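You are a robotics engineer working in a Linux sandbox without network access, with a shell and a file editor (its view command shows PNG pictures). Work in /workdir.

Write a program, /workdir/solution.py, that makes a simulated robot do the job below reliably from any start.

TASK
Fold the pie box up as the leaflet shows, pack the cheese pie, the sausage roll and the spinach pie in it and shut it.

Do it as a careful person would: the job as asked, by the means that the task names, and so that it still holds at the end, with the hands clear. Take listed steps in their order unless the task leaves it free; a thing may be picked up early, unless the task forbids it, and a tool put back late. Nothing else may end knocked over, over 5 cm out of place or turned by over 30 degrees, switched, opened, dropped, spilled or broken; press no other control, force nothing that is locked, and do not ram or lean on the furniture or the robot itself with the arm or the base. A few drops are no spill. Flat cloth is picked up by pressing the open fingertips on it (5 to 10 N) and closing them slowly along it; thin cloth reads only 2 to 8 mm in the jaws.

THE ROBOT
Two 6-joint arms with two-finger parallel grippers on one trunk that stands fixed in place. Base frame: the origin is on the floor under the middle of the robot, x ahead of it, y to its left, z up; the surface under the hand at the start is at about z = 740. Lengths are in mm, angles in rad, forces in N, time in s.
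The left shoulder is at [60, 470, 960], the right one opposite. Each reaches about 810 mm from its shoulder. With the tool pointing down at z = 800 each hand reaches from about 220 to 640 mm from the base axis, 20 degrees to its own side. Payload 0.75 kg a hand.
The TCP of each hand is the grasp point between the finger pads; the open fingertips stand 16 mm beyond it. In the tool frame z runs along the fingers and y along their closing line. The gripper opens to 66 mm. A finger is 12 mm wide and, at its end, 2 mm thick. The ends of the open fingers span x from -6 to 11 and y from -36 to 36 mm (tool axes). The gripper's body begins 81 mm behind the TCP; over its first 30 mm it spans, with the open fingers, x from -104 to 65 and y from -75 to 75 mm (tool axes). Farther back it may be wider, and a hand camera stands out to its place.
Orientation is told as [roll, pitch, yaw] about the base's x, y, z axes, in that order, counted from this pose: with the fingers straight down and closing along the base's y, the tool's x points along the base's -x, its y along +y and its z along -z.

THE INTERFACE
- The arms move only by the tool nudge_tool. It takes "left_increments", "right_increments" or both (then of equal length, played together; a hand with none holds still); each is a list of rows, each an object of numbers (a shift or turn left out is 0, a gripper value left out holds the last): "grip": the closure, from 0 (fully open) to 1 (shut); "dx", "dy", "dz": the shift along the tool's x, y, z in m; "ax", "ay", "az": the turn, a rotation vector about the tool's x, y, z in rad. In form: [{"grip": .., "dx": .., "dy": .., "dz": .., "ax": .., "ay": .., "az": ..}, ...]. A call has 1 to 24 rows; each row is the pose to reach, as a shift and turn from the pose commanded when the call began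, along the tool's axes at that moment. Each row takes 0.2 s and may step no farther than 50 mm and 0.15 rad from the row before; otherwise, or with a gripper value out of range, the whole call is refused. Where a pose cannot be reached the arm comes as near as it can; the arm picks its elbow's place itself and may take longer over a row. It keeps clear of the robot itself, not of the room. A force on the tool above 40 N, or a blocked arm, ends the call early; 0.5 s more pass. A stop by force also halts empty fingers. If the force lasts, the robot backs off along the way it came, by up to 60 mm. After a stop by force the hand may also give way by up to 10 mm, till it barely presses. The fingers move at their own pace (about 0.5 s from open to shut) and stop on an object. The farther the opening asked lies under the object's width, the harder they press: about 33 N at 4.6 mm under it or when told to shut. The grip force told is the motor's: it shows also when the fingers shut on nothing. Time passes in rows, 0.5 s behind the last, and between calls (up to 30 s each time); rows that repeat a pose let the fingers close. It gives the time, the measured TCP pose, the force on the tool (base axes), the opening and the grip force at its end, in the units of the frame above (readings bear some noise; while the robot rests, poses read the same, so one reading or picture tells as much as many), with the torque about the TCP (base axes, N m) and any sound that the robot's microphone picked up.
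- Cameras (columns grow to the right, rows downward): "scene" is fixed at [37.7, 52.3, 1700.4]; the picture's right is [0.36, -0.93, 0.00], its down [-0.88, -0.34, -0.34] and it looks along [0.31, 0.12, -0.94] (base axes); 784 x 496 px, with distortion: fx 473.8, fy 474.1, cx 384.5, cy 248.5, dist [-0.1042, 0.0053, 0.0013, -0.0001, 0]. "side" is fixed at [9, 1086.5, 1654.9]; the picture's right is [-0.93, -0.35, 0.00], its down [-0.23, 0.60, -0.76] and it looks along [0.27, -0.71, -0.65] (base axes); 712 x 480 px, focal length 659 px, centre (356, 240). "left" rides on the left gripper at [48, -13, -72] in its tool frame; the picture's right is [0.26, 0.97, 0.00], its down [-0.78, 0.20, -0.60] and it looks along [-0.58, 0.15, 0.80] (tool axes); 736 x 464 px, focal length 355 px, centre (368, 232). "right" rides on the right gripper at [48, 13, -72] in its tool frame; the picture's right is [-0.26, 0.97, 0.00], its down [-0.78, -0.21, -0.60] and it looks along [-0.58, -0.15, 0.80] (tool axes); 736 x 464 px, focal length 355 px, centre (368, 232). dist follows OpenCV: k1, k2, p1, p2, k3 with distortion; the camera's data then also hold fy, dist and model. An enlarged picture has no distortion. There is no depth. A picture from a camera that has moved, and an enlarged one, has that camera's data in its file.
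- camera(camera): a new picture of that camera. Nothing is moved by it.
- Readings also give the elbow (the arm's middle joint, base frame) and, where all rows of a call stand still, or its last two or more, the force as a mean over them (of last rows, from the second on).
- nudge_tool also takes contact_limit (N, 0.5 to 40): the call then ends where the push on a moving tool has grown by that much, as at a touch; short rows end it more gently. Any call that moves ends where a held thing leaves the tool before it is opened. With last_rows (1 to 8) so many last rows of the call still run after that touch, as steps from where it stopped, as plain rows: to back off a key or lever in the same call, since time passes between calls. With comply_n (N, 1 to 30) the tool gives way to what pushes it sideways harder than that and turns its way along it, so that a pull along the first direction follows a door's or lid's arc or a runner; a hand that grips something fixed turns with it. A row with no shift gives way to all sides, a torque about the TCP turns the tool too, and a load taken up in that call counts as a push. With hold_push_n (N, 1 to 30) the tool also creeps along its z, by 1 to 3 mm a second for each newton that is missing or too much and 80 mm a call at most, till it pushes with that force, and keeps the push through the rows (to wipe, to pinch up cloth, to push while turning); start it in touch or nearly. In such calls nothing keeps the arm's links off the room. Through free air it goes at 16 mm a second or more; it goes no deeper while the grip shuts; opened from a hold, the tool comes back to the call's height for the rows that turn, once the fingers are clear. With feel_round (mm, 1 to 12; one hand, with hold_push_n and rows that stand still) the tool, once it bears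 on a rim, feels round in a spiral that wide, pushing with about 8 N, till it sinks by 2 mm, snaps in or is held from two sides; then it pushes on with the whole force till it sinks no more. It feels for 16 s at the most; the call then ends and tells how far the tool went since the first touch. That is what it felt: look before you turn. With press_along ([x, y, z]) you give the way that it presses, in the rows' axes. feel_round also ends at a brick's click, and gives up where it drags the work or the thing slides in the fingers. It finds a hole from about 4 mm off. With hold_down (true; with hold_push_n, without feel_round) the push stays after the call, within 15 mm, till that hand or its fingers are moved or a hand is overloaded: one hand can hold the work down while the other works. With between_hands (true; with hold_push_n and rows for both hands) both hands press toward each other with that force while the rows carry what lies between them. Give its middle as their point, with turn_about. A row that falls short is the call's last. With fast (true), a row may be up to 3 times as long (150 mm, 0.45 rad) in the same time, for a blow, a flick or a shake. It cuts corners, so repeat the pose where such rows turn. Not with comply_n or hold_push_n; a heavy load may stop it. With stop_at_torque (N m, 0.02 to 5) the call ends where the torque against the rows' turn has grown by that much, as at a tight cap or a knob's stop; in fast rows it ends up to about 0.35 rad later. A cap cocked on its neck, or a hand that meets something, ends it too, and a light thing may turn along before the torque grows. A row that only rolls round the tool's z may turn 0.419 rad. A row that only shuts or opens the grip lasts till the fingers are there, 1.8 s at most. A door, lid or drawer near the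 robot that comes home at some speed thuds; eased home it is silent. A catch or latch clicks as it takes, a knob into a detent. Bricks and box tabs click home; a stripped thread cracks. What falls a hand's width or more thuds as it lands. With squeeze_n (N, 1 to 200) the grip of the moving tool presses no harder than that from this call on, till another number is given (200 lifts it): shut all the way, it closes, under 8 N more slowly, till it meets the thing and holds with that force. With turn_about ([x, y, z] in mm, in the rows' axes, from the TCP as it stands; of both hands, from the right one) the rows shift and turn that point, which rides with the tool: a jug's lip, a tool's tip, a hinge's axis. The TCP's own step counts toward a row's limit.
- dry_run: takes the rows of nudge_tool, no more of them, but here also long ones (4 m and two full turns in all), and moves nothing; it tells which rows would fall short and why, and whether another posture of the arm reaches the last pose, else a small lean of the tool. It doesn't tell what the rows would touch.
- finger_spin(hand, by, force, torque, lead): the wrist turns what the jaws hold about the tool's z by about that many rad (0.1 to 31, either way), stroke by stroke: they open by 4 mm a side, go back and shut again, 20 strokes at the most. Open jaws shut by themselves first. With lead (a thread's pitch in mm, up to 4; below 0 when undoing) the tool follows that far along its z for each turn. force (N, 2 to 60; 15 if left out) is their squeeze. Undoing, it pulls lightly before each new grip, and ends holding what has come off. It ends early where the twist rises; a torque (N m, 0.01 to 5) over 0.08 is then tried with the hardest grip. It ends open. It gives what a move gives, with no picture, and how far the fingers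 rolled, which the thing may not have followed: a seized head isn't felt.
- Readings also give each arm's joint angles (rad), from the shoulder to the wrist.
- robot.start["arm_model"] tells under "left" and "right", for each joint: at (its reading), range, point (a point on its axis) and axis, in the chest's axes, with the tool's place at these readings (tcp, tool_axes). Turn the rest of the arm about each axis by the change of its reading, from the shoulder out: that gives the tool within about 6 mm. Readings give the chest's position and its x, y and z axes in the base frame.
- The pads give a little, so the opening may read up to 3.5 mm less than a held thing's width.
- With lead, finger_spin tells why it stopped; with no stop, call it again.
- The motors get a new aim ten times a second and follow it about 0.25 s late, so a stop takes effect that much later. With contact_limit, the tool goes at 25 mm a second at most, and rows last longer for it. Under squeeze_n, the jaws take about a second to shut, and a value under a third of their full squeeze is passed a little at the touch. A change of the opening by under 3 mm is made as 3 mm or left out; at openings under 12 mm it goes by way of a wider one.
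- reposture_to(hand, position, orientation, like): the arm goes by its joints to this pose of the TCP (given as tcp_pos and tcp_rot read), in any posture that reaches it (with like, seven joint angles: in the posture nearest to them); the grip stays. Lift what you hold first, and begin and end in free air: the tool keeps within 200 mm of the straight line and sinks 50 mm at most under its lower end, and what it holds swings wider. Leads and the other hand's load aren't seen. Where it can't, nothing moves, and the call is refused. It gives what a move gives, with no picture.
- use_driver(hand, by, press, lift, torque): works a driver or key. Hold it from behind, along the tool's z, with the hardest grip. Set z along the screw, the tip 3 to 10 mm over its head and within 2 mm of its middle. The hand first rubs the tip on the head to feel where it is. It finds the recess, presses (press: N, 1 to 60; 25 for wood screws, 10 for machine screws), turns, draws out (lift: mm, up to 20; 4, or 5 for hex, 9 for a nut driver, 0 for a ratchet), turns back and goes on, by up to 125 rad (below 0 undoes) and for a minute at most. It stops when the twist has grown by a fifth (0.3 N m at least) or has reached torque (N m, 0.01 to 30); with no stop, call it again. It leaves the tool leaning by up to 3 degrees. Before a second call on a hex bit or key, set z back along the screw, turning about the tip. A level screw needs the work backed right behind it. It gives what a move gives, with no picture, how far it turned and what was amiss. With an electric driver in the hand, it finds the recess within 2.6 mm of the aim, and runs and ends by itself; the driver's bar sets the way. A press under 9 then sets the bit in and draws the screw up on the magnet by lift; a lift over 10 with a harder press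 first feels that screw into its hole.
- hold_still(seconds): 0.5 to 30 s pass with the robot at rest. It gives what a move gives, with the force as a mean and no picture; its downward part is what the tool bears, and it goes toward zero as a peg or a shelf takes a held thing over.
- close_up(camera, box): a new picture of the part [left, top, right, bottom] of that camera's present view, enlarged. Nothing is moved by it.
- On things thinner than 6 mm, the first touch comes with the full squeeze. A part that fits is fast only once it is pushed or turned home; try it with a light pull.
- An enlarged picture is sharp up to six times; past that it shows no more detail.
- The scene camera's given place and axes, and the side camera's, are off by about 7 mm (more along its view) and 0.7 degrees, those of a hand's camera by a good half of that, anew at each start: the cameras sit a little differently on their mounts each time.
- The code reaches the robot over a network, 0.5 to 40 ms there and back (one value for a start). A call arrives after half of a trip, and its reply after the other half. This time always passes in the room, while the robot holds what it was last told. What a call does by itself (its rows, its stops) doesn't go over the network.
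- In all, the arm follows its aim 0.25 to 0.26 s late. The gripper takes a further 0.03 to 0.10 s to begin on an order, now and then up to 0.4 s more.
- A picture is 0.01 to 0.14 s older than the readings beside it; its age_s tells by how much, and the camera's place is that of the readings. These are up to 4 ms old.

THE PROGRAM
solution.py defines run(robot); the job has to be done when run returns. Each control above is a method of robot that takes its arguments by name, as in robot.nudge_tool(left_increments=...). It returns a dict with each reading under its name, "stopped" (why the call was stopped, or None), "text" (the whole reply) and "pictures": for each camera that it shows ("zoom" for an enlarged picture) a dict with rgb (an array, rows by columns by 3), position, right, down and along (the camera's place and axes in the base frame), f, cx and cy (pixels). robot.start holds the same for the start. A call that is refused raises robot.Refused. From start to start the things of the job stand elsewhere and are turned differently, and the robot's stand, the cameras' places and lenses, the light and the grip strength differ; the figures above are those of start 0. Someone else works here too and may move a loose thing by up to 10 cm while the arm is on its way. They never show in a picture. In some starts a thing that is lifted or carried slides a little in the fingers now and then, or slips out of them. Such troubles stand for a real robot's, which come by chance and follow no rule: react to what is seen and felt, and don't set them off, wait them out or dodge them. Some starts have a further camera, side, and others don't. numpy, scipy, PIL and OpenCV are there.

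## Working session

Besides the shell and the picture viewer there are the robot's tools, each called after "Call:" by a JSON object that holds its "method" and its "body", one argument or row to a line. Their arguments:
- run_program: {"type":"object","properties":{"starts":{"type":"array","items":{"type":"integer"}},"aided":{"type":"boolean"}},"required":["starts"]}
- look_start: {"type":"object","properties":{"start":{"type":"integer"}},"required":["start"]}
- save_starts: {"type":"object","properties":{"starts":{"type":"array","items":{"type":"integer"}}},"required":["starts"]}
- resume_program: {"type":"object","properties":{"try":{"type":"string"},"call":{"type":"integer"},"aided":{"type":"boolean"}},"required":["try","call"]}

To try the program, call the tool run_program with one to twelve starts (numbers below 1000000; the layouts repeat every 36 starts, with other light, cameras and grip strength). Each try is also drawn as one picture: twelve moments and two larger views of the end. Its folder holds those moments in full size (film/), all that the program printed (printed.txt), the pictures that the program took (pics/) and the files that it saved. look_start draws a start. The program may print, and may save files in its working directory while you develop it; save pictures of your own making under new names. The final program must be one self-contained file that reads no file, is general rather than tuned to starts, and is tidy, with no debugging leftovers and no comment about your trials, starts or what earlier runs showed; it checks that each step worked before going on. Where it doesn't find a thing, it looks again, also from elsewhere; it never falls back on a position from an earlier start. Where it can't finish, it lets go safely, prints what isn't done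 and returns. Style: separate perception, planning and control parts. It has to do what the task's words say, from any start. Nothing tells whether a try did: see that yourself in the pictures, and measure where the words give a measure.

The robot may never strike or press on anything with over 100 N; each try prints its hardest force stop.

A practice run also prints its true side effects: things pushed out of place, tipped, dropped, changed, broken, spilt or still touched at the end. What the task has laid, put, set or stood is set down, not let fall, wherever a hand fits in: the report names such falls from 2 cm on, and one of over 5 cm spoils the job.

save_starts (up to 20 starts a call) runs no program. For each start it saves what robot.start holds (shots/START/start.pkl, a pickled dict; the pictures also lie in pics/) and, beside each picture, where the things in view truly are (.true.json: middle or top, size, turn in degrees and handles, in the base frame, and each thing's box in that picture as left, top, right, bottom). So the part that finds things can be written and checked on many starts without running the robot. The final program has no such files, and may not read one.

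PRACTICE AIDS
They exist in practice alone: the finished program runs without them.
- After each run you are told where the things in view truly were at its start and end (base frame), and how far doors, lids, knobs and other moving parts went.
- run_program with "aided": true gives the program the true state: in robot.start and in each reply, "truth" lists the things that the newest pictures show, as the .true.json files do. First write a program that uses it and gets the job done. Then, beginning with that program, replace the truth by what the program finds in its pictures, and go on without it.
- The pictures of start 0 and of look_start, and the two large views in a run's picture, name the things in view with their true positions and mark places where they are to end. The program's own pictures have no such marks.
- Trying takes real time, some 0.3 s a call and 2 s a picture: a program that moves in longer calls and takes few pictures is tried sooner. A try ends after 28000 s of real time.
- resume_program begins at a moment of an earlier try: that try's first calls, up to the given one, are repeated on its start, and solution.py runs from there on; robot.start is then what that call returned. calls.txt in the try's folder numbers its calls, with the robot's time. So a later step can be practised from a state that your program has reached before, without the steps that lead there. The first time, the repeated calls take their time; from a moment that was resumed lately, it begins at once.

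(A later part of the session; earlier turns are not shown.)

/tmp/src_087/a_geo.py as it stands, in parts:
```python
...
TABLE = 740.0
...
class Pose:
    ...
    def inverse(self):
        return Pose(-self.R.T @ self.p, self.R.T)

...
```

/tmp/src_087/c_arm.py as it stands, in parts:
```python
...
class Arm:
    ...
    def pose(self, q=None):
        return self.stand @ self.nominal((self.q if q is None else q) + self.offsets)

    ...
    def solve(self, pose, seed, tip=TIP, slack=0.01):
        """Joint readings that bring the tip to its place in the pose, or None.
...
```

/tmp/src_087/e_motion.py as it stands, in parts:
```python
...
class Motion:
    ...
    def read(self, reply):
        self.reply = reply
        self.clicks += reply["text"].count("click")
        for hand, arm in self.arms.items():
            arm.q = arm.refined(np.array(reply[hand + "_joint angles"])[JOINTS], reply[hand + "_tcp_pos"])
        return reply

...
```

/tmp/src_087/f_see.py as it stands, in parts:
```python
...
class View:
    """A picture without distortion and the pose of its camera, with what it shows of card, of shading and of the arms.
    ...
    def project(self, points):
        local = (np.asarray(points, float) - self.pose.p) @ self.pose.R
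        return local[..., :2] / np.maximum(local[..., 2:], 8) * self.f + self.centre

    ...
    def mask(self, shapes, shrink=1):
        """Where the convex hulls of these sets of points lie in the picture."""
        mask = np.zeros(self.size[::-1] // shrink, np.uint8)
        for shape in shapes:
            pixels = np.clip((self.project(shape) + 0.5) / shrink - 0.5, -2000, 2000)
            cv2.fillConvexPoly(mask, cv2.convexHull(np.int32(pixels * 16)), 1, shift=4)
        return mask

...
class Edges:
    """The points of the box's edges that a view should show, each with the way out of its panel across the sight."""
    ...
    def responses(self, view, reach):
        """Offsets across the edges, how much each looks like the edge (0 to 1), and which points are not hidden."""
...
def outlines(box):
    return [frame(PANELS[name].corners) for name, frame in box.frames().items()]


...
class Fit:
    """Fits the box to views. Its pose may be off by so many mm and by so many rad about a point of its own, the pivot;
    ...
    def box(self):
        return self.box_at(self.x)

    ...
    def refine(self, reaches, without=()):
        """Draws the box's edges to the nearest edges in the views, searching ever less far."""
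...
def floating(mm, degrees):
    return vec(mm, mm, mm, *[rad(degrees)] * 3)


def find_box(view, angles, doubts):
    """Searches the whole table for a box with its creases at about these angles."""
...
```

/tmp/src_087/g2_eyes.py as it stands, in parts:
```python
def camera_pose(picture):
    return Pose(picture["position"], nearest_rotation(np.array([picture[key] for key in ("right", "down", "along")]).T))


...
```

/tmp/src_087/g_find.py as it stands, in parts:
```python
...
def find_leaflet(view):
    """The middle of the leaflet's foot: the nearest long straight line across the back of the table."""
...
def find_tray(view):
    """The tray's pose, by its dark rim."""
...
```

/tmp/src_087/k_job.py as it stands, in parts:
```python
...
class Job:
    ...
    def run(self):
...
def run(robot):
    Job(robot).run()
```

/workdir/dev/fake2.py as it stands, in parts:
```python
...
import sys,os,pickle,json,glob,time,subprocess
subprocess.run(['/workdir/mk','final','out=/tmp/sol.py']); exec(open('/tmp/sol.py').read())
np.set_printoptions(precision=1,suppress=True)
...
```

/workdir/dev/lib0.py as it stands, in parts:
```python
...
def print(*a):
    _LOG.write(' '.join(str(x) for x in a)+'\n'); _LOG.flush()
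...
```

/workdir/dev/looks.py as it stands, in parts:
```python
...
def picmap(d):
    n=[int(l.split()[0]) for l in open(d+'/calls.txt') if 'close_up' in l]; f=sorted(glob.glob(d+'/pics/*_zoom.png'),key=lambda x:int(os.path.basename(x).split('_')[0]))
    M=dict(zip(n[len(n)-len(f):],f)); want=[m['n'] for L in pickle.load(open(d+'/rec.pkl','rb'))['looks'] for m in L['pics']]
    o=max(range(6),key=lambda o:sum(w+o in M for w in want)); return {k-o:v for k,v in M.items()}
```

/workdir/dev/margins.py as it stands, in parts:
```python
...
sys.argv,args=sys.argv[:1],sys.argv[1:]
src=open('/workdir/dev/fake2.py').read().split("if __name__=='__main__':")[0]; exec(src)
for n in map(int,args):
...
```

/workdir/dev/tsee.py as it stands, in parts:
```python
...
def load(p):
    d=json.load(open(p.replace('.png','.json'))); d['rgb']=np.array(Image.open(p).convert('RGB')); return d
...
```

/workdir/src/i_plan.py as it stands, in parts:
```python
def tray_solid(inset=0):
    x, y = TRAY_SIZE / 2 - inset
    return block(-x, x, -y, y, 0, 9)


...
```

View /tmp/m.png

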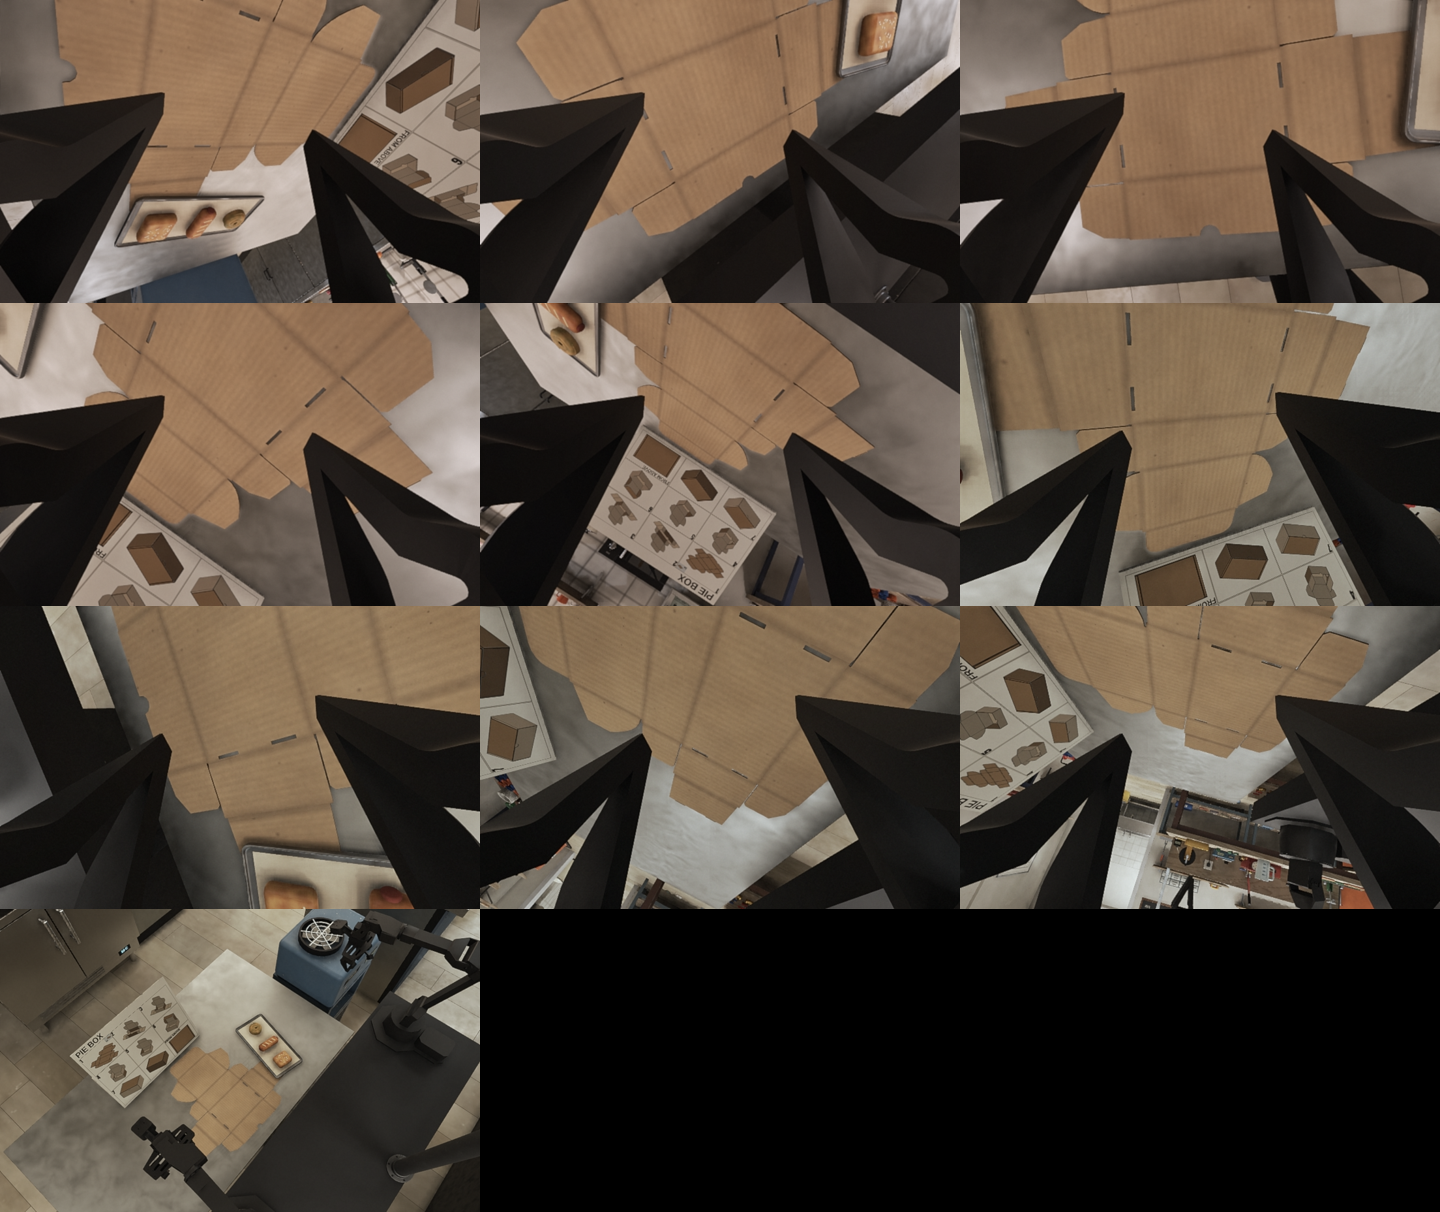

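```bash
cd /workdir; cat dev/showlook.py | head -60; cat dev/state.py | head -60; sed -n '/^class Sighting/,$p' src/g_find.py
```

```text
import sys
exec(open('/workdir/dev/looks.py').read())
spec,n=sys.argv[1],int(sys.argv[2])
L=[L for L in looks(spec) if L['n']==n][0]
P,V=views(L); ims=[]
for p,v in zip(P,V):
    im=p['rgb'][...,::-1].copy()
    for key,col in (('got',(0,0,255)),('truth',(0,255,0))):
        if key=='truth' and len(sys.argv)<4: continue
        if not L[key]: continue
        e=Edges(unraw(L[key]),v)
        for px,o in zip(v.project(e.points),e.outer): cv2.circle(im,tuple(np.int32(px)),1,col if o else (255,0,0),-1)
    ims.append(cv2.resize(im,None,fx=700/im.shape[1],fy=700/im.shape[1],interpolation=cv2.INTER_AREA))
H=max(i.shape[0] for i in ims); ims=[np.vstack([i,np.zeros((H-i.shape[0],700,3),np.uint8)]) for i in ims]
while len(ims)%2 and len(ims)>1: ims.append(ims[0]*0)
cv2.imwrite('/tmp/look.png',np.vstack([np.hstack(ims[i:i+2]) for i in range(0,len(ims),2)]))
# offline job from a recorded state: j=job_at('73:3',32)
import sys
exec(open('/workdir/dev/fake2.py').read().split("if __name__")[0])
_h=open('/workdir/dev/hook.py').read(); exec(_h[_h.index('def unpack_state'):_h.index('def run(robot)')])
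def job_at(spec,n):
    r,s=spec.split(':'); d='/workdir/runs/%03d_start%s'%(int(r),s); S=pickle.load(open(d+'/rec.pkl','rb'))['states']
    j=J(Fake(pickle.load(open('/workdir/shots/%d/start.pkl'%(int(s)%36%20),'rb')))); h=j.hands
    w,j.holds,tabs,j.surveyed,j.eyes.scene,_,_,_,_,cal=unpack_state(pickle.loads(S[n])); j.world.__dict__.update(vars(w)); j.tabs.update(tabs); j.o=[]; j.rng=np.random.default_rng(1)
    for k,a in h.arms.items(): a.offsets,a.mount,a.stand=cal[k]
    return j
class Sighting:
    """Where one view puts the blank, and how sure that is, allowing for the play of what carries the camera."""

    def __init__(self, fit, play):
        self.camera, self.pose = fit.views[0].pose, fit.box.pose
        carried = np.eye(6)
        carried[:3, 3:] = -cross_matrix(self.pose.p - self.camera.p)
        carried *= play * vec(1, 1, 1, 0.005, 0.005, 0.005)
        self.whiten = np.linalg.inv(np.linalg.cholesky(fit.covariance[:6, :6] + carried @ carried.T))

    def error(self, camera, blank):
        """How ill it agrees with the camera and the blank being at these poses."""
        expected = self.camera @ camera.inverse() @ blank
        return self.whiten @ np.r_[expected.p - self.pose.p, turn_vector(expected.R @ self.pose.R.T)]


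def calibrate(arms, overview, sightings):
    """Finds the joints' offsets and where the arms and the cameras truly sit, from views of the blank.

    sightings lists for each hand its posture, its camera's place on the tool and the Sighting. The arms are put right;
    the poses of the scene camera and of the blank are returned.
    """
    arm_doubt = np.r_[rad([0.4, 0.4, 0.4, 2, 2, 2]), 3, 3, 3, [0.007] * 3, 2, 2, 2, [0.007] * 3]
    doubt = np.r_[30, 30, 0.1, 7, 7, 10, [0.012] * 3, arm_doubt, arm_doubt]
    start = on_table(*overview.pose.p[:2], Box(overview.pose).yaw)

    def apply(x):
        x = x * doubt
        for arm, own in zip(arms.values(), x[9:].reshape(2, -1)):
            shoulder = Pose(arm.shoulder)
            arm.offsets, arm.mount = own[:6], small_pose(own[6:12])
            arm.stand = shoulder @ small_pose(own[12:]) @ shoulder.inverse()
        return overview.camera @ small_pose(x[3:9]), start @ small_pose(vec(x[0], x[1], 0, 0, 0, x[2]))

    def errors(x):
        camera, blank = apply(x)
        return np.concatenate([x, overview.error(camera, blank)] + [
            sighting.error(arm.pose(q) @ lens @ arm.mount, blank)
            for hand, arm in arms.items() for q, lens, sighting in sightings[hand]])

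    return apply(least_squares(errors, np.zeros(len(doubt)), loss="soft_l1", f_scale=2.5, ftol=1e-4).x)
```

```bash
cd /workdir; cat dev/hook.py; cat mk; ls dev
```

```text
# ---------------------------------------------------------------- dev hook
import pickle, time, os, traceback
np.set_printoptions(precision=1, suppress=True, linewidth=200)
_LOG=open('log.txt','w')
def log(*a):
    _LOG.write(' '.join(str(x) for x in a)+'\n'); _LOG.flush()
TN={'front wall':'front','back wall':'back','lid':'lid','tuck flap':'tuck'}
for _s in('left','right'): TN.update({_s+' front ear':_s+' front ear',_s+' back ear':_s+' back ear',_s+' outer wall':_s+' outer',_s+' wall top':_s+' top',_s+' inner wall':_s+' inner',_s+' lid wing':_s+' wing'})
SH={n:{'front':'FW','back':'BW','lid':'LID','tuck':'TK'}.get(n) or ''.join(w[0] for w in n.split()).upper() for n in PANELS}
class T: box=None; ang={}; mid={}; pies={}; n=0; looks=[]; pics=[]; mute=set(); cpu=0
def fv(v): return '[%s]'%' '.join('%.0f'%x for x in v)
def note_truth(r):
    pts={}
    for t in r.get('truth') or []:
        n=t['name']
        if n=='pie box': T.box=on_table(*t['centre'][:2],rad(t['yaw'])); T.tilt=t['tilt']; pts['floor']=t['centre']
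        elif n[8:] in TN and n.startswith('pie box'): T.ang[TN[n[8:]]]=t['now']; pts[TN[n[8:]]]=t['centre']
        elif n in PASTRIES or n=='pastry tray': T.pies[n]=t
    if 'floor' in pts and T.tilt>1:
        F=own_frames(T.ang); k=[n for n in pts if n in('floor','front','back','lid','tuck','left outer','right outer','left wing','right wing')]
        mid=lambda n:(PANELS[n].corners.min(0)+PANELS[n].corners.max(0))/2
        A=np.array([F[n](mid(n)) for n in k]); B=np.array([pts[n] for n in k],float)
        if len(k)>3:
            R=Rotation.align_vectors(B-B.mean(0),A-A.mean(0))[0].as_matrix(); T.box=Pose(np.array(pts['floor'])-R@UP,R)
def tbox(): return Box(T.box,T.ang)
def st(b,thr=3.5):
    tl=deg(np.arccos(min(1,b.pose.R[2,2])))
    return 'box(%.0f,%.0f,%.0f)%s '%(*b.pose.p[:2],deg(b.yaw),' z%.0f tilt%.0f'%(b.pose.p[2]-TABLE,tl) if tl>1 else '')+' '.join('%s=%.0f'%(SH[n],a) for n,a in b.angles.items() if abs(a)>thr and not(n in T.mute and abs(a-90)<4))
def pies():
    return ' '.join('%s%s/%d/%d'%(k[:2],fv(T.box.inverse()(t['centre'])),(t['yaw']-deg(Box(T.box).yaw)+90)%180-90,t['tilt']) for k,t in T.pies.items() if k in PASTRIES and norm(T.box.inverse()(t['centre']))<130)
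class Proxy:
    def __init__(s,r): s.r=r; s.start=r.start; s.Refused=r.Refused; note_truth(r.start)
    def __getattr__(s,n):
        def f(**k):
            r=getattr(s.r,n)(**k); T.n+=1; note_truth(r); s.job.trace(n,k,r); return r
        return f
_View=View.__init__
def _view(s,picture,pose,focus,slack,far):
    _View(s,picture,pose,focus,slack,far); s.meta=dict(far=far,n=T.n,p=pose.p,R=pose.R,focus=np.array(focus),slack=slack,f=picture['f'],cx=picture['cx'],cy=picture['cy']); T.pics.append(s.meta)
View.__init__=_view
_eb=Eyes.box
def _s(s,*a): T.fit=_eb(s,*a); return T.fit
Eyes.box=_s
raw=lambda b:(b.pose.p,b.pose.R,dict(b.angles))
class Dev(Job):
    TRIES=2
    def __init__(s,robot):
        p=Proxy(robot); p.job=s; s.trace=lambda *a:None; super().__init__(p); del s.trace; s.last=''
    def trace(s,n,k,r):
        if n not in('nudge_tool','reposture_to','hold_still'): return
        snd=[l[:110] for l in r['text'].split('\n') if any(x in l for x in('sound','heard','out of reach'))]
        now=st(tbox()) if T.box else ''
        if T.box and T.ang.get('back',0)<10 and 'pastry tray' in T.pies: t=T.pies['pastry tray']; now+=' tray%s/%d/%d'%(fv(t['centre']),t['yaw'],t['tilt'])
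        pk=getattr(s,'step','').startswith('pack') and T.pies.get(s.step[9:]) if 'right_increments' in k else None
        if pk:
            a=s.hands.arms['right']; tp=a.pose(np.array(r['right_joint angles'])[JOINTS]); log('    #%d pk w%.0f F%s in tool %s z%.0f yaw%.0f tilt%.0f'%(T.n,r['right_width'],fv(r['right_contact_force']),fv(tp.inverse()(pk['centre'])),pk['centre'][2]-TABLE,pk['yaw'],pk['tilt']),fv(T.box.inverse()(tp(TIP))),pies())
        if now!=s.last or snd or r['stopped']:
            o=[]
            for h in HANDS:
                if h+'_increments' in k:
                    a=s.hands.arms[h]; q=np.array(r[h+'_joint angles'])[JOINTS]; B=T.box or s.box.pose
                    o.append('%s%s w%.0f F%s'%(h[0],fv(B.inverse()(a.pose(q)(TIP))),r[h+'_width'],fv(B.R.T@r[h+'_contact_force'])))
            log('    #%d t%.0f'%(T.n,r['time_s']),*o,now,(r['stopped'] or '')[:90],*snd); s.last=now
    def perceive(s,guesses,pose_doubt,doubts,pivot):
        box=guesses[0]; T.pics=[]; t=time.process_time(); err=None
        if TRUTH:
            fit=s.eyes.box(guesses,pose_doubt,doubts,pivot); b=fit.box; ag='ag%.2f/%d'%(fit.agreement,fit.matched)
        else:
            ag=''
            try: b=super().perceive(guesses,pose_doubt,doubts,pivot); ag="ag%.2f/%d"%(T.fit.agreement,T.fit.matched)
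            except Trouble as e: b=box; err=e
        if T.box:
            tb=tbox(); d=tb.pose.inverse()@b.pose; e=['%s%+.0f'%(SH[n],b.angles[n]-a) for n,a in tb.angles.items() if abs(b.angles[n]-a)>4]
            log('  look #%d v%d %s %.1fs d%s r%s'%(T.n,len(T.pics),ag,time.process_time()-t,fv(d.p),fv(deg(turn_vector(d.R)))),*e,'LOST' if err else '')
        else: log('  look #%d'%T.n,st(b),'LOST' if err else '')
        T.looks.append(dict(pics=list(T.pics),prior=raw(box),pose_doubt=pose_doubt,doubts=doubts,pivot=pivot,truth=raw(tbox()) if T.box else None,step=s.step,got=raw(b),pies=dict(T.pies),arms={h:(a.pose().p,a.pose().R,s.hands.width(h)) for h,a in s.hands.arms.items()},holds=list(s.holds),q={h:a.q.copy() for h,a in s.hands.arms.items()}))
        if err: raise err
        return tbox() if TRUTH else b
    def spot(s,hand,poses):
        r=super().spot(hand,poses); o=[]
        for name in poses:
            t=T.pies.get(name); p=r.get(name)
            if t and p:
                inb=in_box(s.box.pose.inverse()@p); A,B=(s.box.pose,T.box) if inb else (Pose(),Pose())
                o.append('%s %s %+.0f'%(name[:2],fv((A.inverse()(p.p)-B.inverse()(t['centre']))[:2]),0 if name[1]=='p' else (deg(Box(p).yaw)-t['yaw']+90)%180-90))
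            else: o.append(name[:2]+' unseen')
        log('  spot #%d'%T.n,*o); return r
    def inspect_packing(s,hand,name,place):
        super().inspect_packing(hand,name,place); log('  packed',pies() if T.box else '')
    def attempt(s,name,step,creases):
        s.step=name; log('== %s  #%d t%.0f cpu%.0f'%(name,T.n,s.hands.reply['time_s'],time.process_time()),st(tbox()) if T.box else '',pies() if T.box else '')
        if STOP and name.startswith(STOP): raise StopIteration
        def g():
            try: step()
            except Exception as e: log('!! %s: %s'%(name,e),'<'.join(f.name for f in traceback.extract_tb(e.__traceback__)[:0:-1])); raise
        super().attempt(name,g,creases)
        T.mute|={n for n in PANELS if any(n.startswith(x) and 'wing' not in n for x in s.locked)}
        if name.startswith('find'):
            for h,a in s.hands.arms.items(): log('  cal',h,deg(a.offsets),a.mount.p,a.stand(a.shoulder)-a.shoulder)
            if T.box and s.box: d=T.box.inverse()@s.box.pose; log('  blank err',d.p,deg(turn_vector(d.R)),'leaflet',s.world.leaflet.p,'tray',s.world.tray and s.world.tray.p,list(s.world.pastries))
        s.states=getattr(s,'states',{}); h=s.hands
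        s.states[T.n]=pickle.dumps(pack_state((s.world,s.holds,dict(s.tabs),s.surveyed,s.eyes.scene,h.aim,h.goal,h.way,h.sure,{k:(a.offsets,a.mount,a.stand) for k,a in h.arms.items()})))
        pickle.dump(dict(looks=T.looks,states=s.states),open('rec.pkl','wb'))
def pack_state(x):
    if isinstance(x,dict): return {k:pack_state(v) for k,v in x.items()}
    if isinstance(x,(tuple,list)): return type(x)(pack_state(v) for v in x)
    if isinstance(x,(Pose,Box,World,Hold)): return {'__c':type(x).__name__,**pack_state(vars(x))}
    return x
def unpack_state(x):
    if isinstance(x,dict):
        d={k:unpack_state(v) for k,v in x.items() if k!='__c'}
        if '__c' not in x: return d
        o=object.__new__(globals()[x['__c']]); o.__dict__.update(d); return o
    return type(x)(unpack_state(v) for v in x) if isinstance(x,(tuple,list)) else x
def run(robot):
    j=Dev(robot)
    if STATE:
        h=j.hands; w,j.holds,tabs,j.surveyed,j.eyes.scene,h.aim,h.goal,h.way,h.sure,cal=unpack_state(pickle.loads(STATE[1])); j.world.__dict__.update(vars(w)); T.n=STATE[0]; j.tabs.update(tabs if isinstance(tabs,dict) else dict.fromkeys(tabs,2))
        for k,a in h.arms.items(): a.offsets,a.mount,a.stand=cal[k]
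        T.ang=dict(j.angles); j.eyes.table(); j.step='resume'
    try: j.run()
    except StopIteration: pass
    log('END t%.0f cpu%.0f'%(j.hands.reply['time_s'],time.process_time()),st(tbox()) if T.box else '',pies() if T.box else '')
#!/usr/bin/env python3
"""./mk [final] [truth] [stop=NAME] [from=RUN:START:CALL] [with=file]"""
import sys,glob,pickle,py_compile
a=dict((x.split('=',1)+[True])[:2] for x in sys.argv[1:])
s=''.join(open(f).read() for f in sorted(glob.glob('/workdir/src/*.py'),key=lambda f:f.replace('g2_','gz_')))
if 'final' not in a:
    state=None
    if 'from' in a:
        r,n,c=map(int,a['from'].split(':')); state=c,pickle.load(open('/workdir/runs/%03d_start%d/rec.pkl'%(r,n),'rb'))['states'][c]
    s+='\nTRUTH=%r; STOP=%r; STATE=%r\n'%('truth' in a,a.get('stop'),state)+open('/workdir/dev/hook.py').read()
    if 'with' in a: s+=open(a['with']).read()
out=a.get('out','/workdir/solution.py'); open(out,'w').write(s); py_compile.compile(out,doraise=True)
arr.py
cal1.pkl
cal1.py
cal2.py
cal3.py
cal_s1.py
dp.py
drags.py
e1.py
e10.py
e11.py
e12.py
e13.py
e14.py
e15.py
e16.py
e17.py
e18.py
e19.py
e2.py
e20.py
e21.py
e22.py
e23.py
e24.py
e25.py
e26.py
e3.py
e4.py
e5.py
e6.py
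e7.py
e8.py
e9.py
ed.py
fake.py
fake2.py
final_081.py
final_088.py
handerr.py
hook.py
inbox.py
inbox2.py
kin.py
leaflets.json
lib0.py
lidfit.py
looks.py
margins.py
mont.py
off.py
regress.py
showlook.py
sil.py
state.py
stiff.py
stiff2.py
stiff3.py
tops.py
trays.json
tsee.py
vis.py
why.py
x0.py
x1.py
x2.py
x3.py
```

```bash
cd /workdir; cat dev/looks.py; cat > dev/sight.py <<'E'
# offline replay of the calibration sightings of a run: python3 dev/sight.py 88:64 [draw]
import sys,json,glob,os,re
from PIL import Image
import subprocess
subprocess.run(['/workdir/mk','final','out=/tmp/fin_%d.py'%os.getpid()]); exec(open('/tmp/fin_%d.py'%os.getpid()).read())
def pic(f):
    d=json.load(open(f[:-4]+'.json')); d['rgb']=np.array(Image.open(f).convert('RGB')); return d
def first_round(d):
    P=[]
    for f in sorted(glob.glob(d+'/pics/*_zoom.png'))[:20]:
        p=pic(f); p['file']=f; scene=p['position'][2]>1500
        if scene and any(q['position'][2]<1500 for q in P): return P
        P.append(p)
    return P
def replay(d,draw=False):
    P=first_round(d); corners=np.array([(x,y,TABLE) for x in(200,720) for y in(-450,550)])
    v=View(P[0],camera_pose(P[0]),corners,12,2000); box=find_box(v,{},{}).box
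    leaf=find_leaflet(v); far=leaf.p[0]+15 if leaf else 2000; out=[]; ims=[]
    for p in P:
        if p['position'][2]>1500: continue
        view=View(p,camera_pose(p),np.vstack(outlines(box)),0,far); fit=Fit([view],box,floating(25,5),{}).solve()
        out.append((fit.agreement,fit.matched,fit.missed))
        if draw:
            im=p['rgb'][...,::-1].copy(); e=Edges(fit.box,view); o,s,c=e.responses(view,2)
            for px,ou,st,cl in zip(view.project(e.points),e.outer,s.max(1),c):
                if ou: cv2.circle(im,tuple(np.int32(px)),2,(128,128,128) if not cl else (0,255,0) if st>0.3 else (0,0,255),-1)
            ims.append(np.hstack([im,cv2.cvtColor(np.uint8(np.clip(view.card*150+30,0,255)*(1-view.hidden)),cv2.COLOR_GRAY2BGR)]))
    if draw: cv2.imwrite('/tmp/m.png',cv2.resize(np.vstack(ims[-4:]),None,fx=.7,fy=.7,interpolation=cv2.INTER_AREA))
    return out
if __name__=='__main__':
    for spec in sys.argv[1:]:
        if spec=='draw': continue
        r,*s=spec.split(':')
        for d in sorted(glob.glob('/workdir/runs/%03d_start%s'%(int(r),s[0] if s else '*'))):
            print(d[14:],' '.join('%s%.2f/%d'%('*' if a<.75 or m<50 else '',a,m) for a,m,_ in replay(d,'draw' in sys.argv)),flush=True)
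E
python3 dev/sight.py 88:64 draw
```

```text
# offline access to recorded looks
exec(open('/workdir/dev/tsee.py').read()); exec(open('/workdir/src/g2_eyes.py').read())
import os
SH={n:{'front':'FW','back':'BW','lid':'LID','tuck':'TK'}.get(n) or ''.join(w[0] for w in n.split()).upper() for n in PANELS}
def fv(v,p=0): return '[%s]'%' '.join('%.*f'%(p,x) for x in v)
def unraw(r): return Box(Pose(r[0],r[1]),r[2])
def rundirs(spec):
    "62 or 62:5"
    r,_,s=str(spec).partition(':'); return sorted(glob.glob('/workdir/runs/%03d_start%s'%(int(r),s or '*')))
def looks(spec):
    for d in rundirs(spec):
        for L in pickle.load(open(d+'/rec.pkl','rb'))['looks']: L['dir']=d; L['n']=L['pics'][-1]['n']; yield L
def views(L):
    M=picmap(L['dir']); P=[load(M[m['n']]) for m in L['pics']]
    return P,[View(p,Pose(m['p'],m['R']),m['focus'],m['slack'],m.get('far',2000)) for p,m in zip(P,L['pics'])]

def picmap(d):
    n=[int(l.split()[0]) for l in open(d+'/calls.txt') if 'close_up' in l]; f=sorted(glob.glob(d+'/pics/*_zoom.png'),key=lambda x:int(os.path.basename(x).split('_')[0]))
    M=dict(zip(n[len(n)-len(f):],f)); want=[m['n'] for L in pickle.load(open(d+'/rec.pkl','rb'))['looks'] for m in L['pics']]
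    o=max(range(6),key=lambda o:sum(w+o in M for w in want)); return {k-o:v for k,v in M.items()}
088_start64 0.85/230 0.80/146 0.93/177 0.97/221 0.93/273 *0.47/122 *0.58/84 0.99/222 0.99/275
```

View /tmp/m.png

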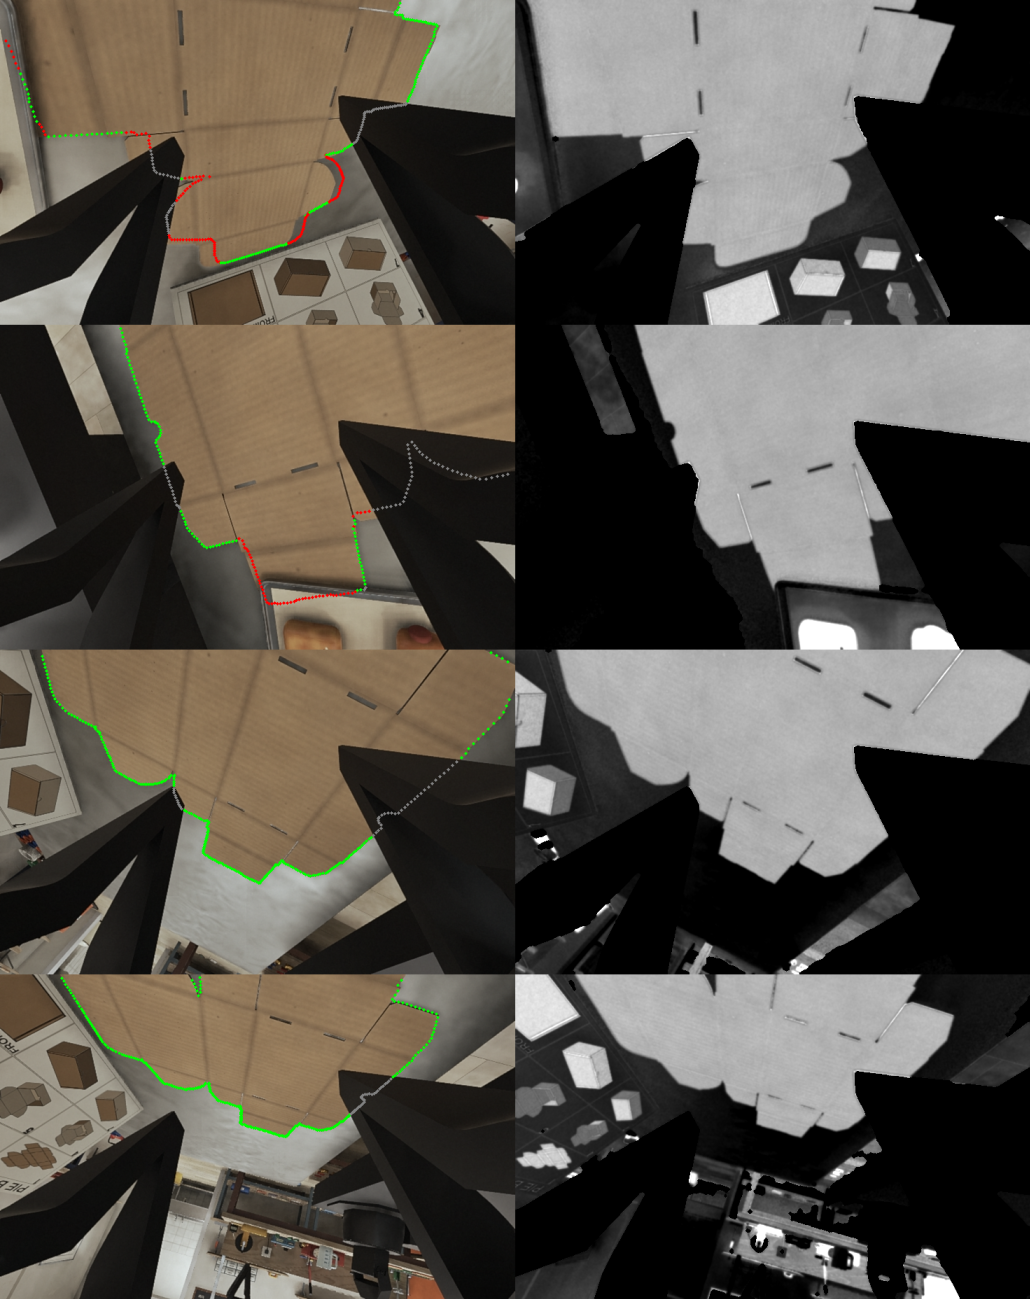

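```bash
cd /workdir; time (python3 dev/sight.py 88 87 > /tmp/s1.txt & python3 dev/sight.py 81 85 > /tmp/s2.txt; wait); cat /tmp/s1.txt /tmp/s2.txt
```

```text
088_start122 0.98/238 0.97/108 0.97/115 0.97/194 0.93/224 0.97/211 0.97/109 0.98/203 0.98/240
088_start123 0.98/230 0.97/212 0.99/209 0.97/177 0.93/259 0.95/227 0.98/165 0.98/159 0.98/207 0.99/286
088_start124 0.97/219 0.92/110 0.98/163 0.92/196 0.96/240 0.98/269 0.97/112 0.99/201 0.99/306
088_start125 0.97/183 *0.52/76 0.90/192 0.93/187 0.95/265 0.97/205 0.94/147 0.94/103 0.98/206 0.99/283
088_start126 0.85/192 0.93/169 0.97/196 0.79/184 *0.69/175 0.98/284 0.98/143 0.99/289 0.99/266
088_start127 0.87/192 0.96/140 0.95/127 0.82/169 0.83/206 0.90/189 0.96/71 0.98/201 0.99/266
088_start59 0.98/231 0.95/236 0.97/175 0.98/175 0.96/263 0.98/246 0.97/97 0.97/92 0.99/343 0.99/307
088_start61 0.98/221 0.95/112 0.98/125 0.76/166 0.81/207 0.84/172 0.96/179 0.95/105 0.96/197 0.99/254
088_start63 0.97/225 0.93/131 0.97/153 0.97/197 0.95/258 0.84/193 0.98/130 0.98/220 0.99/243
088_start64 0.85/230 0.80/146 0.93/177 0.97/221 0.93/273 *0.47/122 *0.58/84 0.99/222 0.99/275
088_start65 0.98/241 0.97/189 0.98/212 0.97/220 0.95/233 0.99/285 0.98/165 0.99/306 0.98/278
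088_start66 0.97/212 0.96/119 0.93/178 0.97/222 0.93/237 0.98/222 0.92/113 0.98/165 0.99/266
087_start110 0.98/221 0.93/100 0.96/153 0.95/216 0.93/222 0.98/205 0.93/111 0.97/192 0.98/244
087_start111 0.88/190 *0.67/96 0.97/160 0.88/197 0.84/237 0.79/185 0.85/127 0.98/232 0.97/288
087_start116 0.98/217 0.96/176 0.95/207 0.89/198 0.94/246 0.84/188 0.96/201 0.94/150 0.98/195 0.98/279
087_start121 0.98/222 0.98/197 0.98/213 0.96/205 0.96/256 0.97/252 0.98/135 0.99/333 0.99/306
087_start73 0.95/242 0.97/198 0.98/168 0.95/211 0.90/250 0.94/218 0.98/202 0.97/151 0.98/224 0.98/252
087_start76 0.98/207 0.99/202 0.97/232 0.98/209 0.94/238 0.97/255 0.97/153 0.99/284 0.99/289
087_start77 0.98/204 0.96/96 0.93/138 0.95/205 0.99/234 0.97/211 0.97/112 0.98/242 0.99/286
087_start78 0.98/216 0.95/150 0.98/172 0.93/230 0.96/321 0.98/210 0.98/160 0.97/162 0.98/220 0.99/274
087_start79 0.93/173 0.96/96 0.93/139 0.79/184 *0.60/127 0.93/222 *0.73/76 0.98/197 0.99/243
087_start82 0.97/215 0.98/181 0.97/148 0.89/189 0.97/289 0.97/250 0.98/201 0.97/154 0.98/195 0.99/279
087_start83 0.97/219 0.96/154 0.98/178 0.96/209 0.83/175 0.98/269 0.97/100 0.99/345 0.96/272
087_start84 0.97/210 0.97/173 0.96/179 0.91/194 0.98/333 0.93/198 0.95/147 0.94/162 0.98/222 0.98/289
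081_start20 0.97/233 0.97/181 0.97/155 0.93/199 0.83/237 0.95/243 0.98/120 0.99/293 0.99/283
081_start21 0.98/209 0.98/196 0.98/181 0.96/179 0.93/255 0.98/285 0.97/106 0.97/107 0.99/346 0.99/336
081_start22 0.98/229 0.97/176 0.97/183 0.95/200 0.94/256 0.98/215 0.98/143 0.99/228 0.99/264
081_start23 0.97/251 0.98/207 0.97/145 0.98/211 0.96/246 0.98/253 0.97/86 0.99/333 0.99/296
081_start24 0.98/217 0.98/180 0.99/220 0.97/193 0.96/196 0.99/314 0.97/85 0.99/372 0.99/341
081_start25 0.98/223 0.96/97 0.98/169 0.97/216 0.96/271 0.98/217 0.97/201 0.93/81 0.98/204 0.99/268
081_start26 0.97/210 0.91/105 0.95/158 0.93/210 0.96/288 0.97/209 0.98/179 0.98/207 0.99/276
081_start27 0.95/208 0.95/111 0.98/162 0.97/210 0.90/248 0.94/264 0.98/125 0.97/211 0.99/274
081_start28 0.83/192 0.80/157 0.79/172 0.96/181 0.93/262 *0.51/131 0.79/155 *0.70/100 0.95/200 0.99/283
081_start29 0.97/206 0.97/170 0.97/194 0.96/213 0.93/222 0.99/296 0.98/124 0.99/277 0.99/277
081_start30 0.98/220 0.96/96 0.95/156 0.97/231 0.94/254 0.97/245 0.94/111 0.98/181 0.97/266
081_start31 0.97/221 0.98/182 0.97/138 0.78/167 0.83/220 0.89/188 0.98/141 0.98/201 0.99/255
085_start108 0.83/170 0.93/125 0.98/161 *0.74/149 *0.61/121 0.99/280 0.97/114 0.99/314 0.99/303
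085_start117 0.98/248 0.99/207 0.98/152 0.98/201 0.96/233 0.98/290 0.97/85 0.99/330 0.98/297
085_start129 0.97/241 0.98/210 0.97/172 0.96/209 0.81/230 0.98/280 0.97/110 0.97/110 0.98/347 0.98/300
085_start56 0.98/232 0.98/182 0.97/152 0.96/207 0.93/281 0.96/232 0.98/138 0.99/287 0.99/269
085_start58 0.98/234 0.98/174 0.98/207 0.96/198 0.97/259 0.95/212 0.98/189 0.98/141 0.98/235 *0.46/109
085_start62 0.97/200 0.95/114 0.93/140 0.97/177 0.99/266 0.98/213 0.97/143 0.98/164 0.97/198 0.99/268
085_start93 0.97/260 0.97/198 0.98/179 0.96/223 0.85/264 0.99/274 0.97/101 0.97/93 0.99/338 0.96/287
085_start96 0.98/213 0.98/160 0.99/212 0.97/212 0.95/186 0.98/313 0.96/81 0.99/341 0.99/338
real	1m1.412s
user	1m53.448s
sys	0m1.590s
```

```bash
cd /workdir; python3 - <<'E'
import sys; sys.argv=['x']; __name__='m'
exec(open('dev/sight.py').read())
ims=[]
for d,i in (('087_start79',4),('087_start79',6),('085_start58',9),('085_start108',4),('088_start126',4),('088_start125',1)):
    P=first_round('runs/'+d); corners=np.array([(x,y,TABLE) for x in(200,720) for y in(-450,550)])
    v=View(P[0],camera_pose(P[0]),corners,12,2000); box=find_box(v,{},{}).box; leaf=find_leaflet(v); far=leaf.p[0]+15
    p=[p for p in P if p['position'][2]<1500][i]
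    view=View(p,camera_pose(p),np.vstack(outlines(box)),0,far); fit=Fit([view],box,floating(25,5),{}).solve()
    im=p['rgb'][...,::-1].copy(); e=Edges(fit.box,view); o,s,c=e.responses(view,2)
    for px in view.project(Edges(box,view).points): cv2.circle(im,tuple(np.int32(px)),1,(255,0,0),-1)
    for px,ou,st,cl in zip(view.project(e.points),e.outer,s.max(1),c):
        if ou: cv2.circle(im,tuple(np.int32(px)),2,(128,128,128) if not cl else (0,255,0) if st>0.3 else (0,0,255),-1)
    ims.append(im)
cv2.imwrite('/tmp/m.png',cv2.resize(np.vstack([np.hstack(ims[i:i+2]) for i in (0,2,4)]),None,fx=.85,fy=.85,interpolation=cv2.INTER_AREA))
E
```

```text
(no output)
```

View /tmp/m.png

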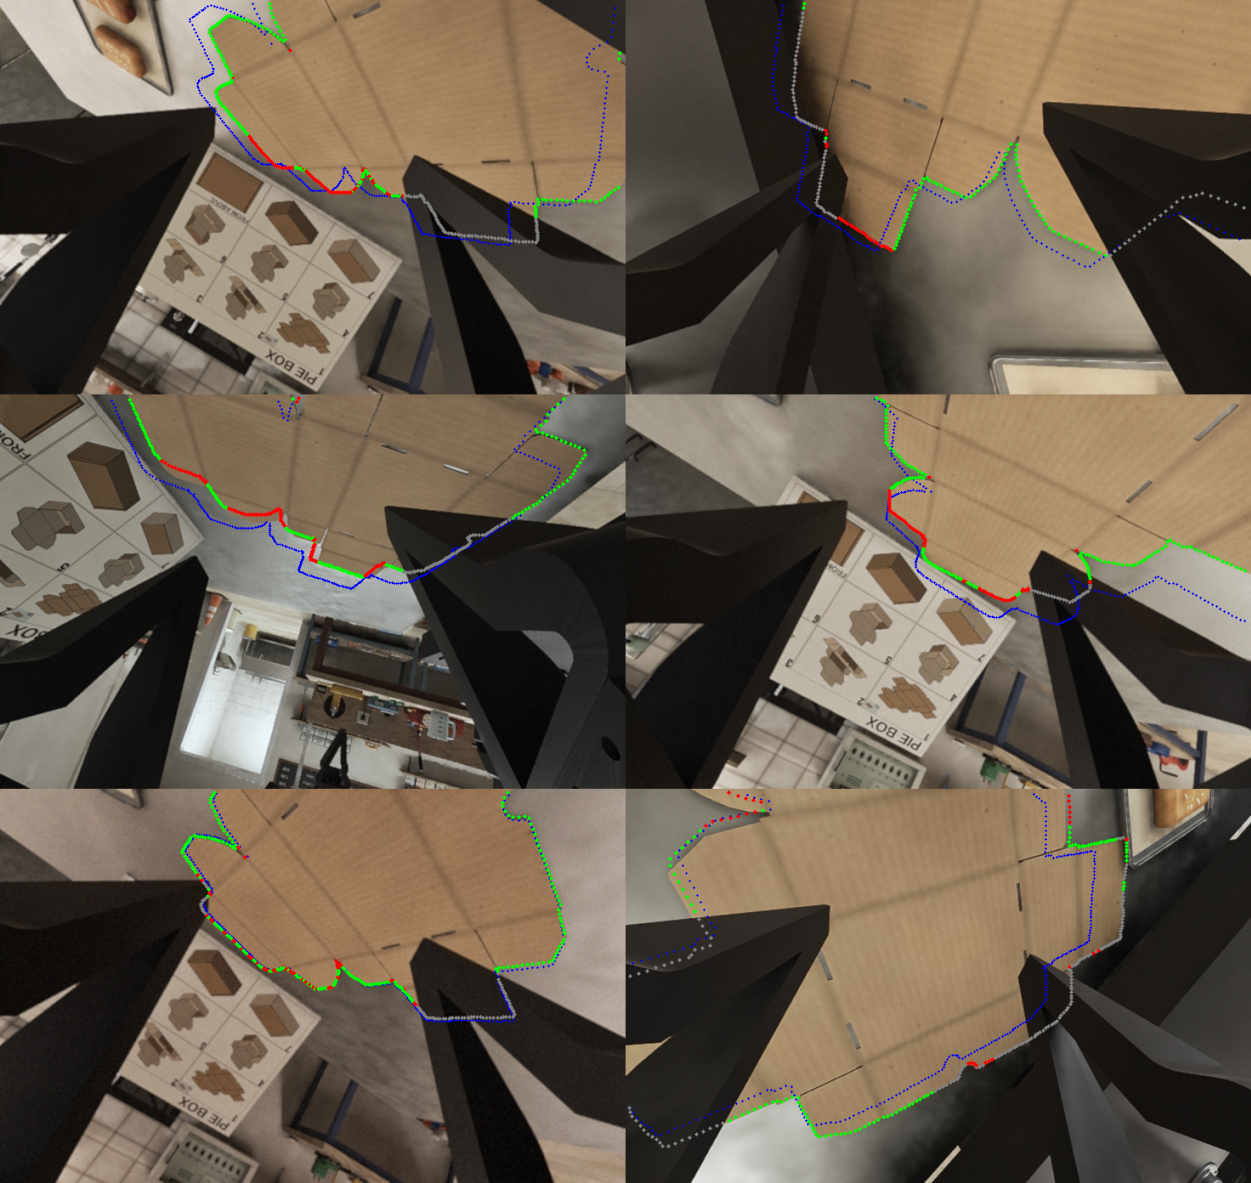

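```bash
cd /workdir; cat > /tmp/t1.py <<'E'
import sys; specs=sys.argv[1:]; sys.argv=['x']; __name__='m'
exec(open('/workdir/dev/sight.py').read())
import copy
for spec in specs:
  r,*s=spec.split(':')
  for d in sorted(glob.glob('/workdir/runs/%03d_start%s'%(int(r),s[0] if s else '*'))):
    P=first_round(d); corners=np.array([(x,y,TABLE) for x in(200,720) for y in(-450,550)])
    v=View(P[0],camera_pose(P[0]),corners,12,2000); box=find_box(v,{},{}).box; leaf=find_leaflet(v); far=leaf.p[0]+15; tray=find_tray(v)
    res=[[],[],[]]
    for p in [p for p in P if p['position'][2]<1500]:
        view=View(p,camera_pose(p),np.vstack(outlines(box)),0,far); fit=Fit([view],box,floating(25,5),{}).solve(); res[0].append((fit.agreement,fit.matched))
        fit.refine((12,9,7,5,4,3,2.5,2,2)); res[1].append((fit.agreement,fit.matched))
        m=view.mask([(fit.box.pose@box.pose.inverse()@tray)(tray_solid(-15).points)]); view.hidden|=m
        fit.refine((12,9,7,5,4,3,2.5,2,2)); res[2].append((fit.agreement,fit.matched))
    if min(a for x in res for a,m in x)<0.8:
        for x in res: print(d[14:],' '.join('%s%.2f/%d'%('*' if a<.75 or m<50 else ' ',a,m) for a,m in x),flush=True)
E
python3 /tmp/t1.py 88 87 > /tmp/s1.txt & python3 /tmp/t1.py 81 85 > /tmp/s2.txt; wait; cat /tmp/s1.txt /tmp/s2.txt
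```

```text
088_start125  0.97/183 *0.52/76  0.90/192  0.93/187  0.95/265  0.97/205  0.94/147  0.94/103  0.98/206  0.99/283
088_start125  0.97/183  0.93/114  0.90/192  0.93/187  0.95/264  0.97/205  0.94/147  0.94/103  0.98/206  0.99/284
088_start125  0.97/163  0.94/103  0.91/174  0.93/187  0.94/259  0.97/204  0.93/130  0.97/91  0.98/206  0.99/284
088_start126  0.85/192  0.93/169  0.97/196  0.79/184 *0.69/175  0.98/284  0.98/143  0.99/289  0.99/266
088_start126  0.84/189  0.93/168  0.97/196  0.79/184 *0.68/172  0.98/284  0.98/143  0.99/289  0.99/266
088_start126  0.85/191  0.93/168  0.97/196  0.79/184 *0.68/173  0.98/284  0.98/143  0.99/289  0.99/266
088_start61  0.98/221  0.95/112  0.98/125  0.76/166  0.81/207  0.84/172  0.96/179  0.95/105  0.96/197  0.99/254
088_start61  0.98/221  0.95/112  0.98/125  0.77/168  0.80/206  0.84/173  0.96/179  0.95/105  0.96/197  0.99/254
088_start61  0.98/221  0.95/112  0.98/125  0.77/167  0.80/206  0.84/173  0.96/179  0.95/105  0.96/197  0.99/254
088_start64  0.85/230  0.80/146  0.93/177  0.97/221  0.93/273 *0.47/122 *0.58/84  0.99/222  0.99/275
088_start64  0.85/230  0.80/146  0.93/177  0.97/221  0.93/273 *0.47/122 *0.71/102  0.99/222  0.99/275
088_start64  0.97/206  0.98/134  0.98/157  0.97/221  0.94/265  0.97/200  0.97/85  0.99/222  0.99/273
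087_start111  0.88/190 *0.67/96  0.97/160  0.88/197  0.84/237  0.79/185  0.85/127  0.98/232  0.97/288
087_start111  0.88/191 *0.67/96  0.97/160  0.88/197  0.84/237  0.79/184  0.85/127  0.98/232  0.97/288
087_start111  0.97/179  0.96/113  0.97/159  0.88/196  0.87/231  0.79/176  0.98/123  0.98/232  0.97/288
087_start79  0.93/173  0.96/96  0.93/139  0.79/184 *0.60/127  0.93/222 *0.73/76  0.98/197  0.99/243
087_start79  0.93/173  0.96/96  0.93/139  0.79/183 *0.61/128  0.92/220 *0.73/76  0.98/197  0.99/244
087_start79  0.93/173  0.96/96  0.93/139  0.80/186 *0.60/127  0.92/221 *0.73/76  0.98/197  0.99/244
081_start28  0.83/192  0.80/157  0.79/172  0.96/181  0.93/262 *0.51/131  0.79/155 *0.70/100  0.95/200  0.99/283
081_start28  0.83/192  0.80/157  0.79/172  0.96/181  0.93/262 *0.51/131  0.79/155 *0.70/99  0.95/200  0.99/283
081_start28  0.98/170  0.97/140  0.98/168  0.96/181  0.92/256  0.93/174  0.96/132  0.97/86  0.95/200  0.99/281
081_start31  0.97/221  0.98/182  0.97/138  0.78/167  0.83/220  0.89/188  0.98/141  0.98/201  0.99/255
081_start31  0.97/221  0.98/182  0.97/138  0.78/167  0.83/220  0.89/188  0.98/141  0.98/201  0.99/255
081_start31  0.97/221  0.98/182  0.97/138  0.78/167  0.83/220  0.89/188  0.98/141  0.98/201  0.99/255
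085_start108  0.83/170  0.93/125  0.98/161 *0.74/149 *0.61/121  0.99/280  0.97/114  0.99/314  0.99/303
085_start108  0.83/170  0.90/129  0.98/161  0.75/151 *0.62/123  0.99/280  0.97/114  0.99/314  0.99/303
085_start108  0.83/171  0.90/129  0.98/161  0.75/151 *0.62/122  0.99/280  0.97/114  0.99/314  0.99/303
085_start58  0.98/234  0.98/174  0.98/207  0.96/198  0.97/259  0.95/212  0.98/189  0.98/141  0.98/235 *0.46/109
085_start58  0.98/234  0.98/174  0.98/207  0.96/198  0.97/259  0.94/212  0.98/189  0.98/141  0.98/235  0.99/245
085_start58  0.98/234  0.98/174  0.98/207  0.96/198  0.97/259  0.94/212  0.98/189  0.98/141  0.98/235  0.99/245
```

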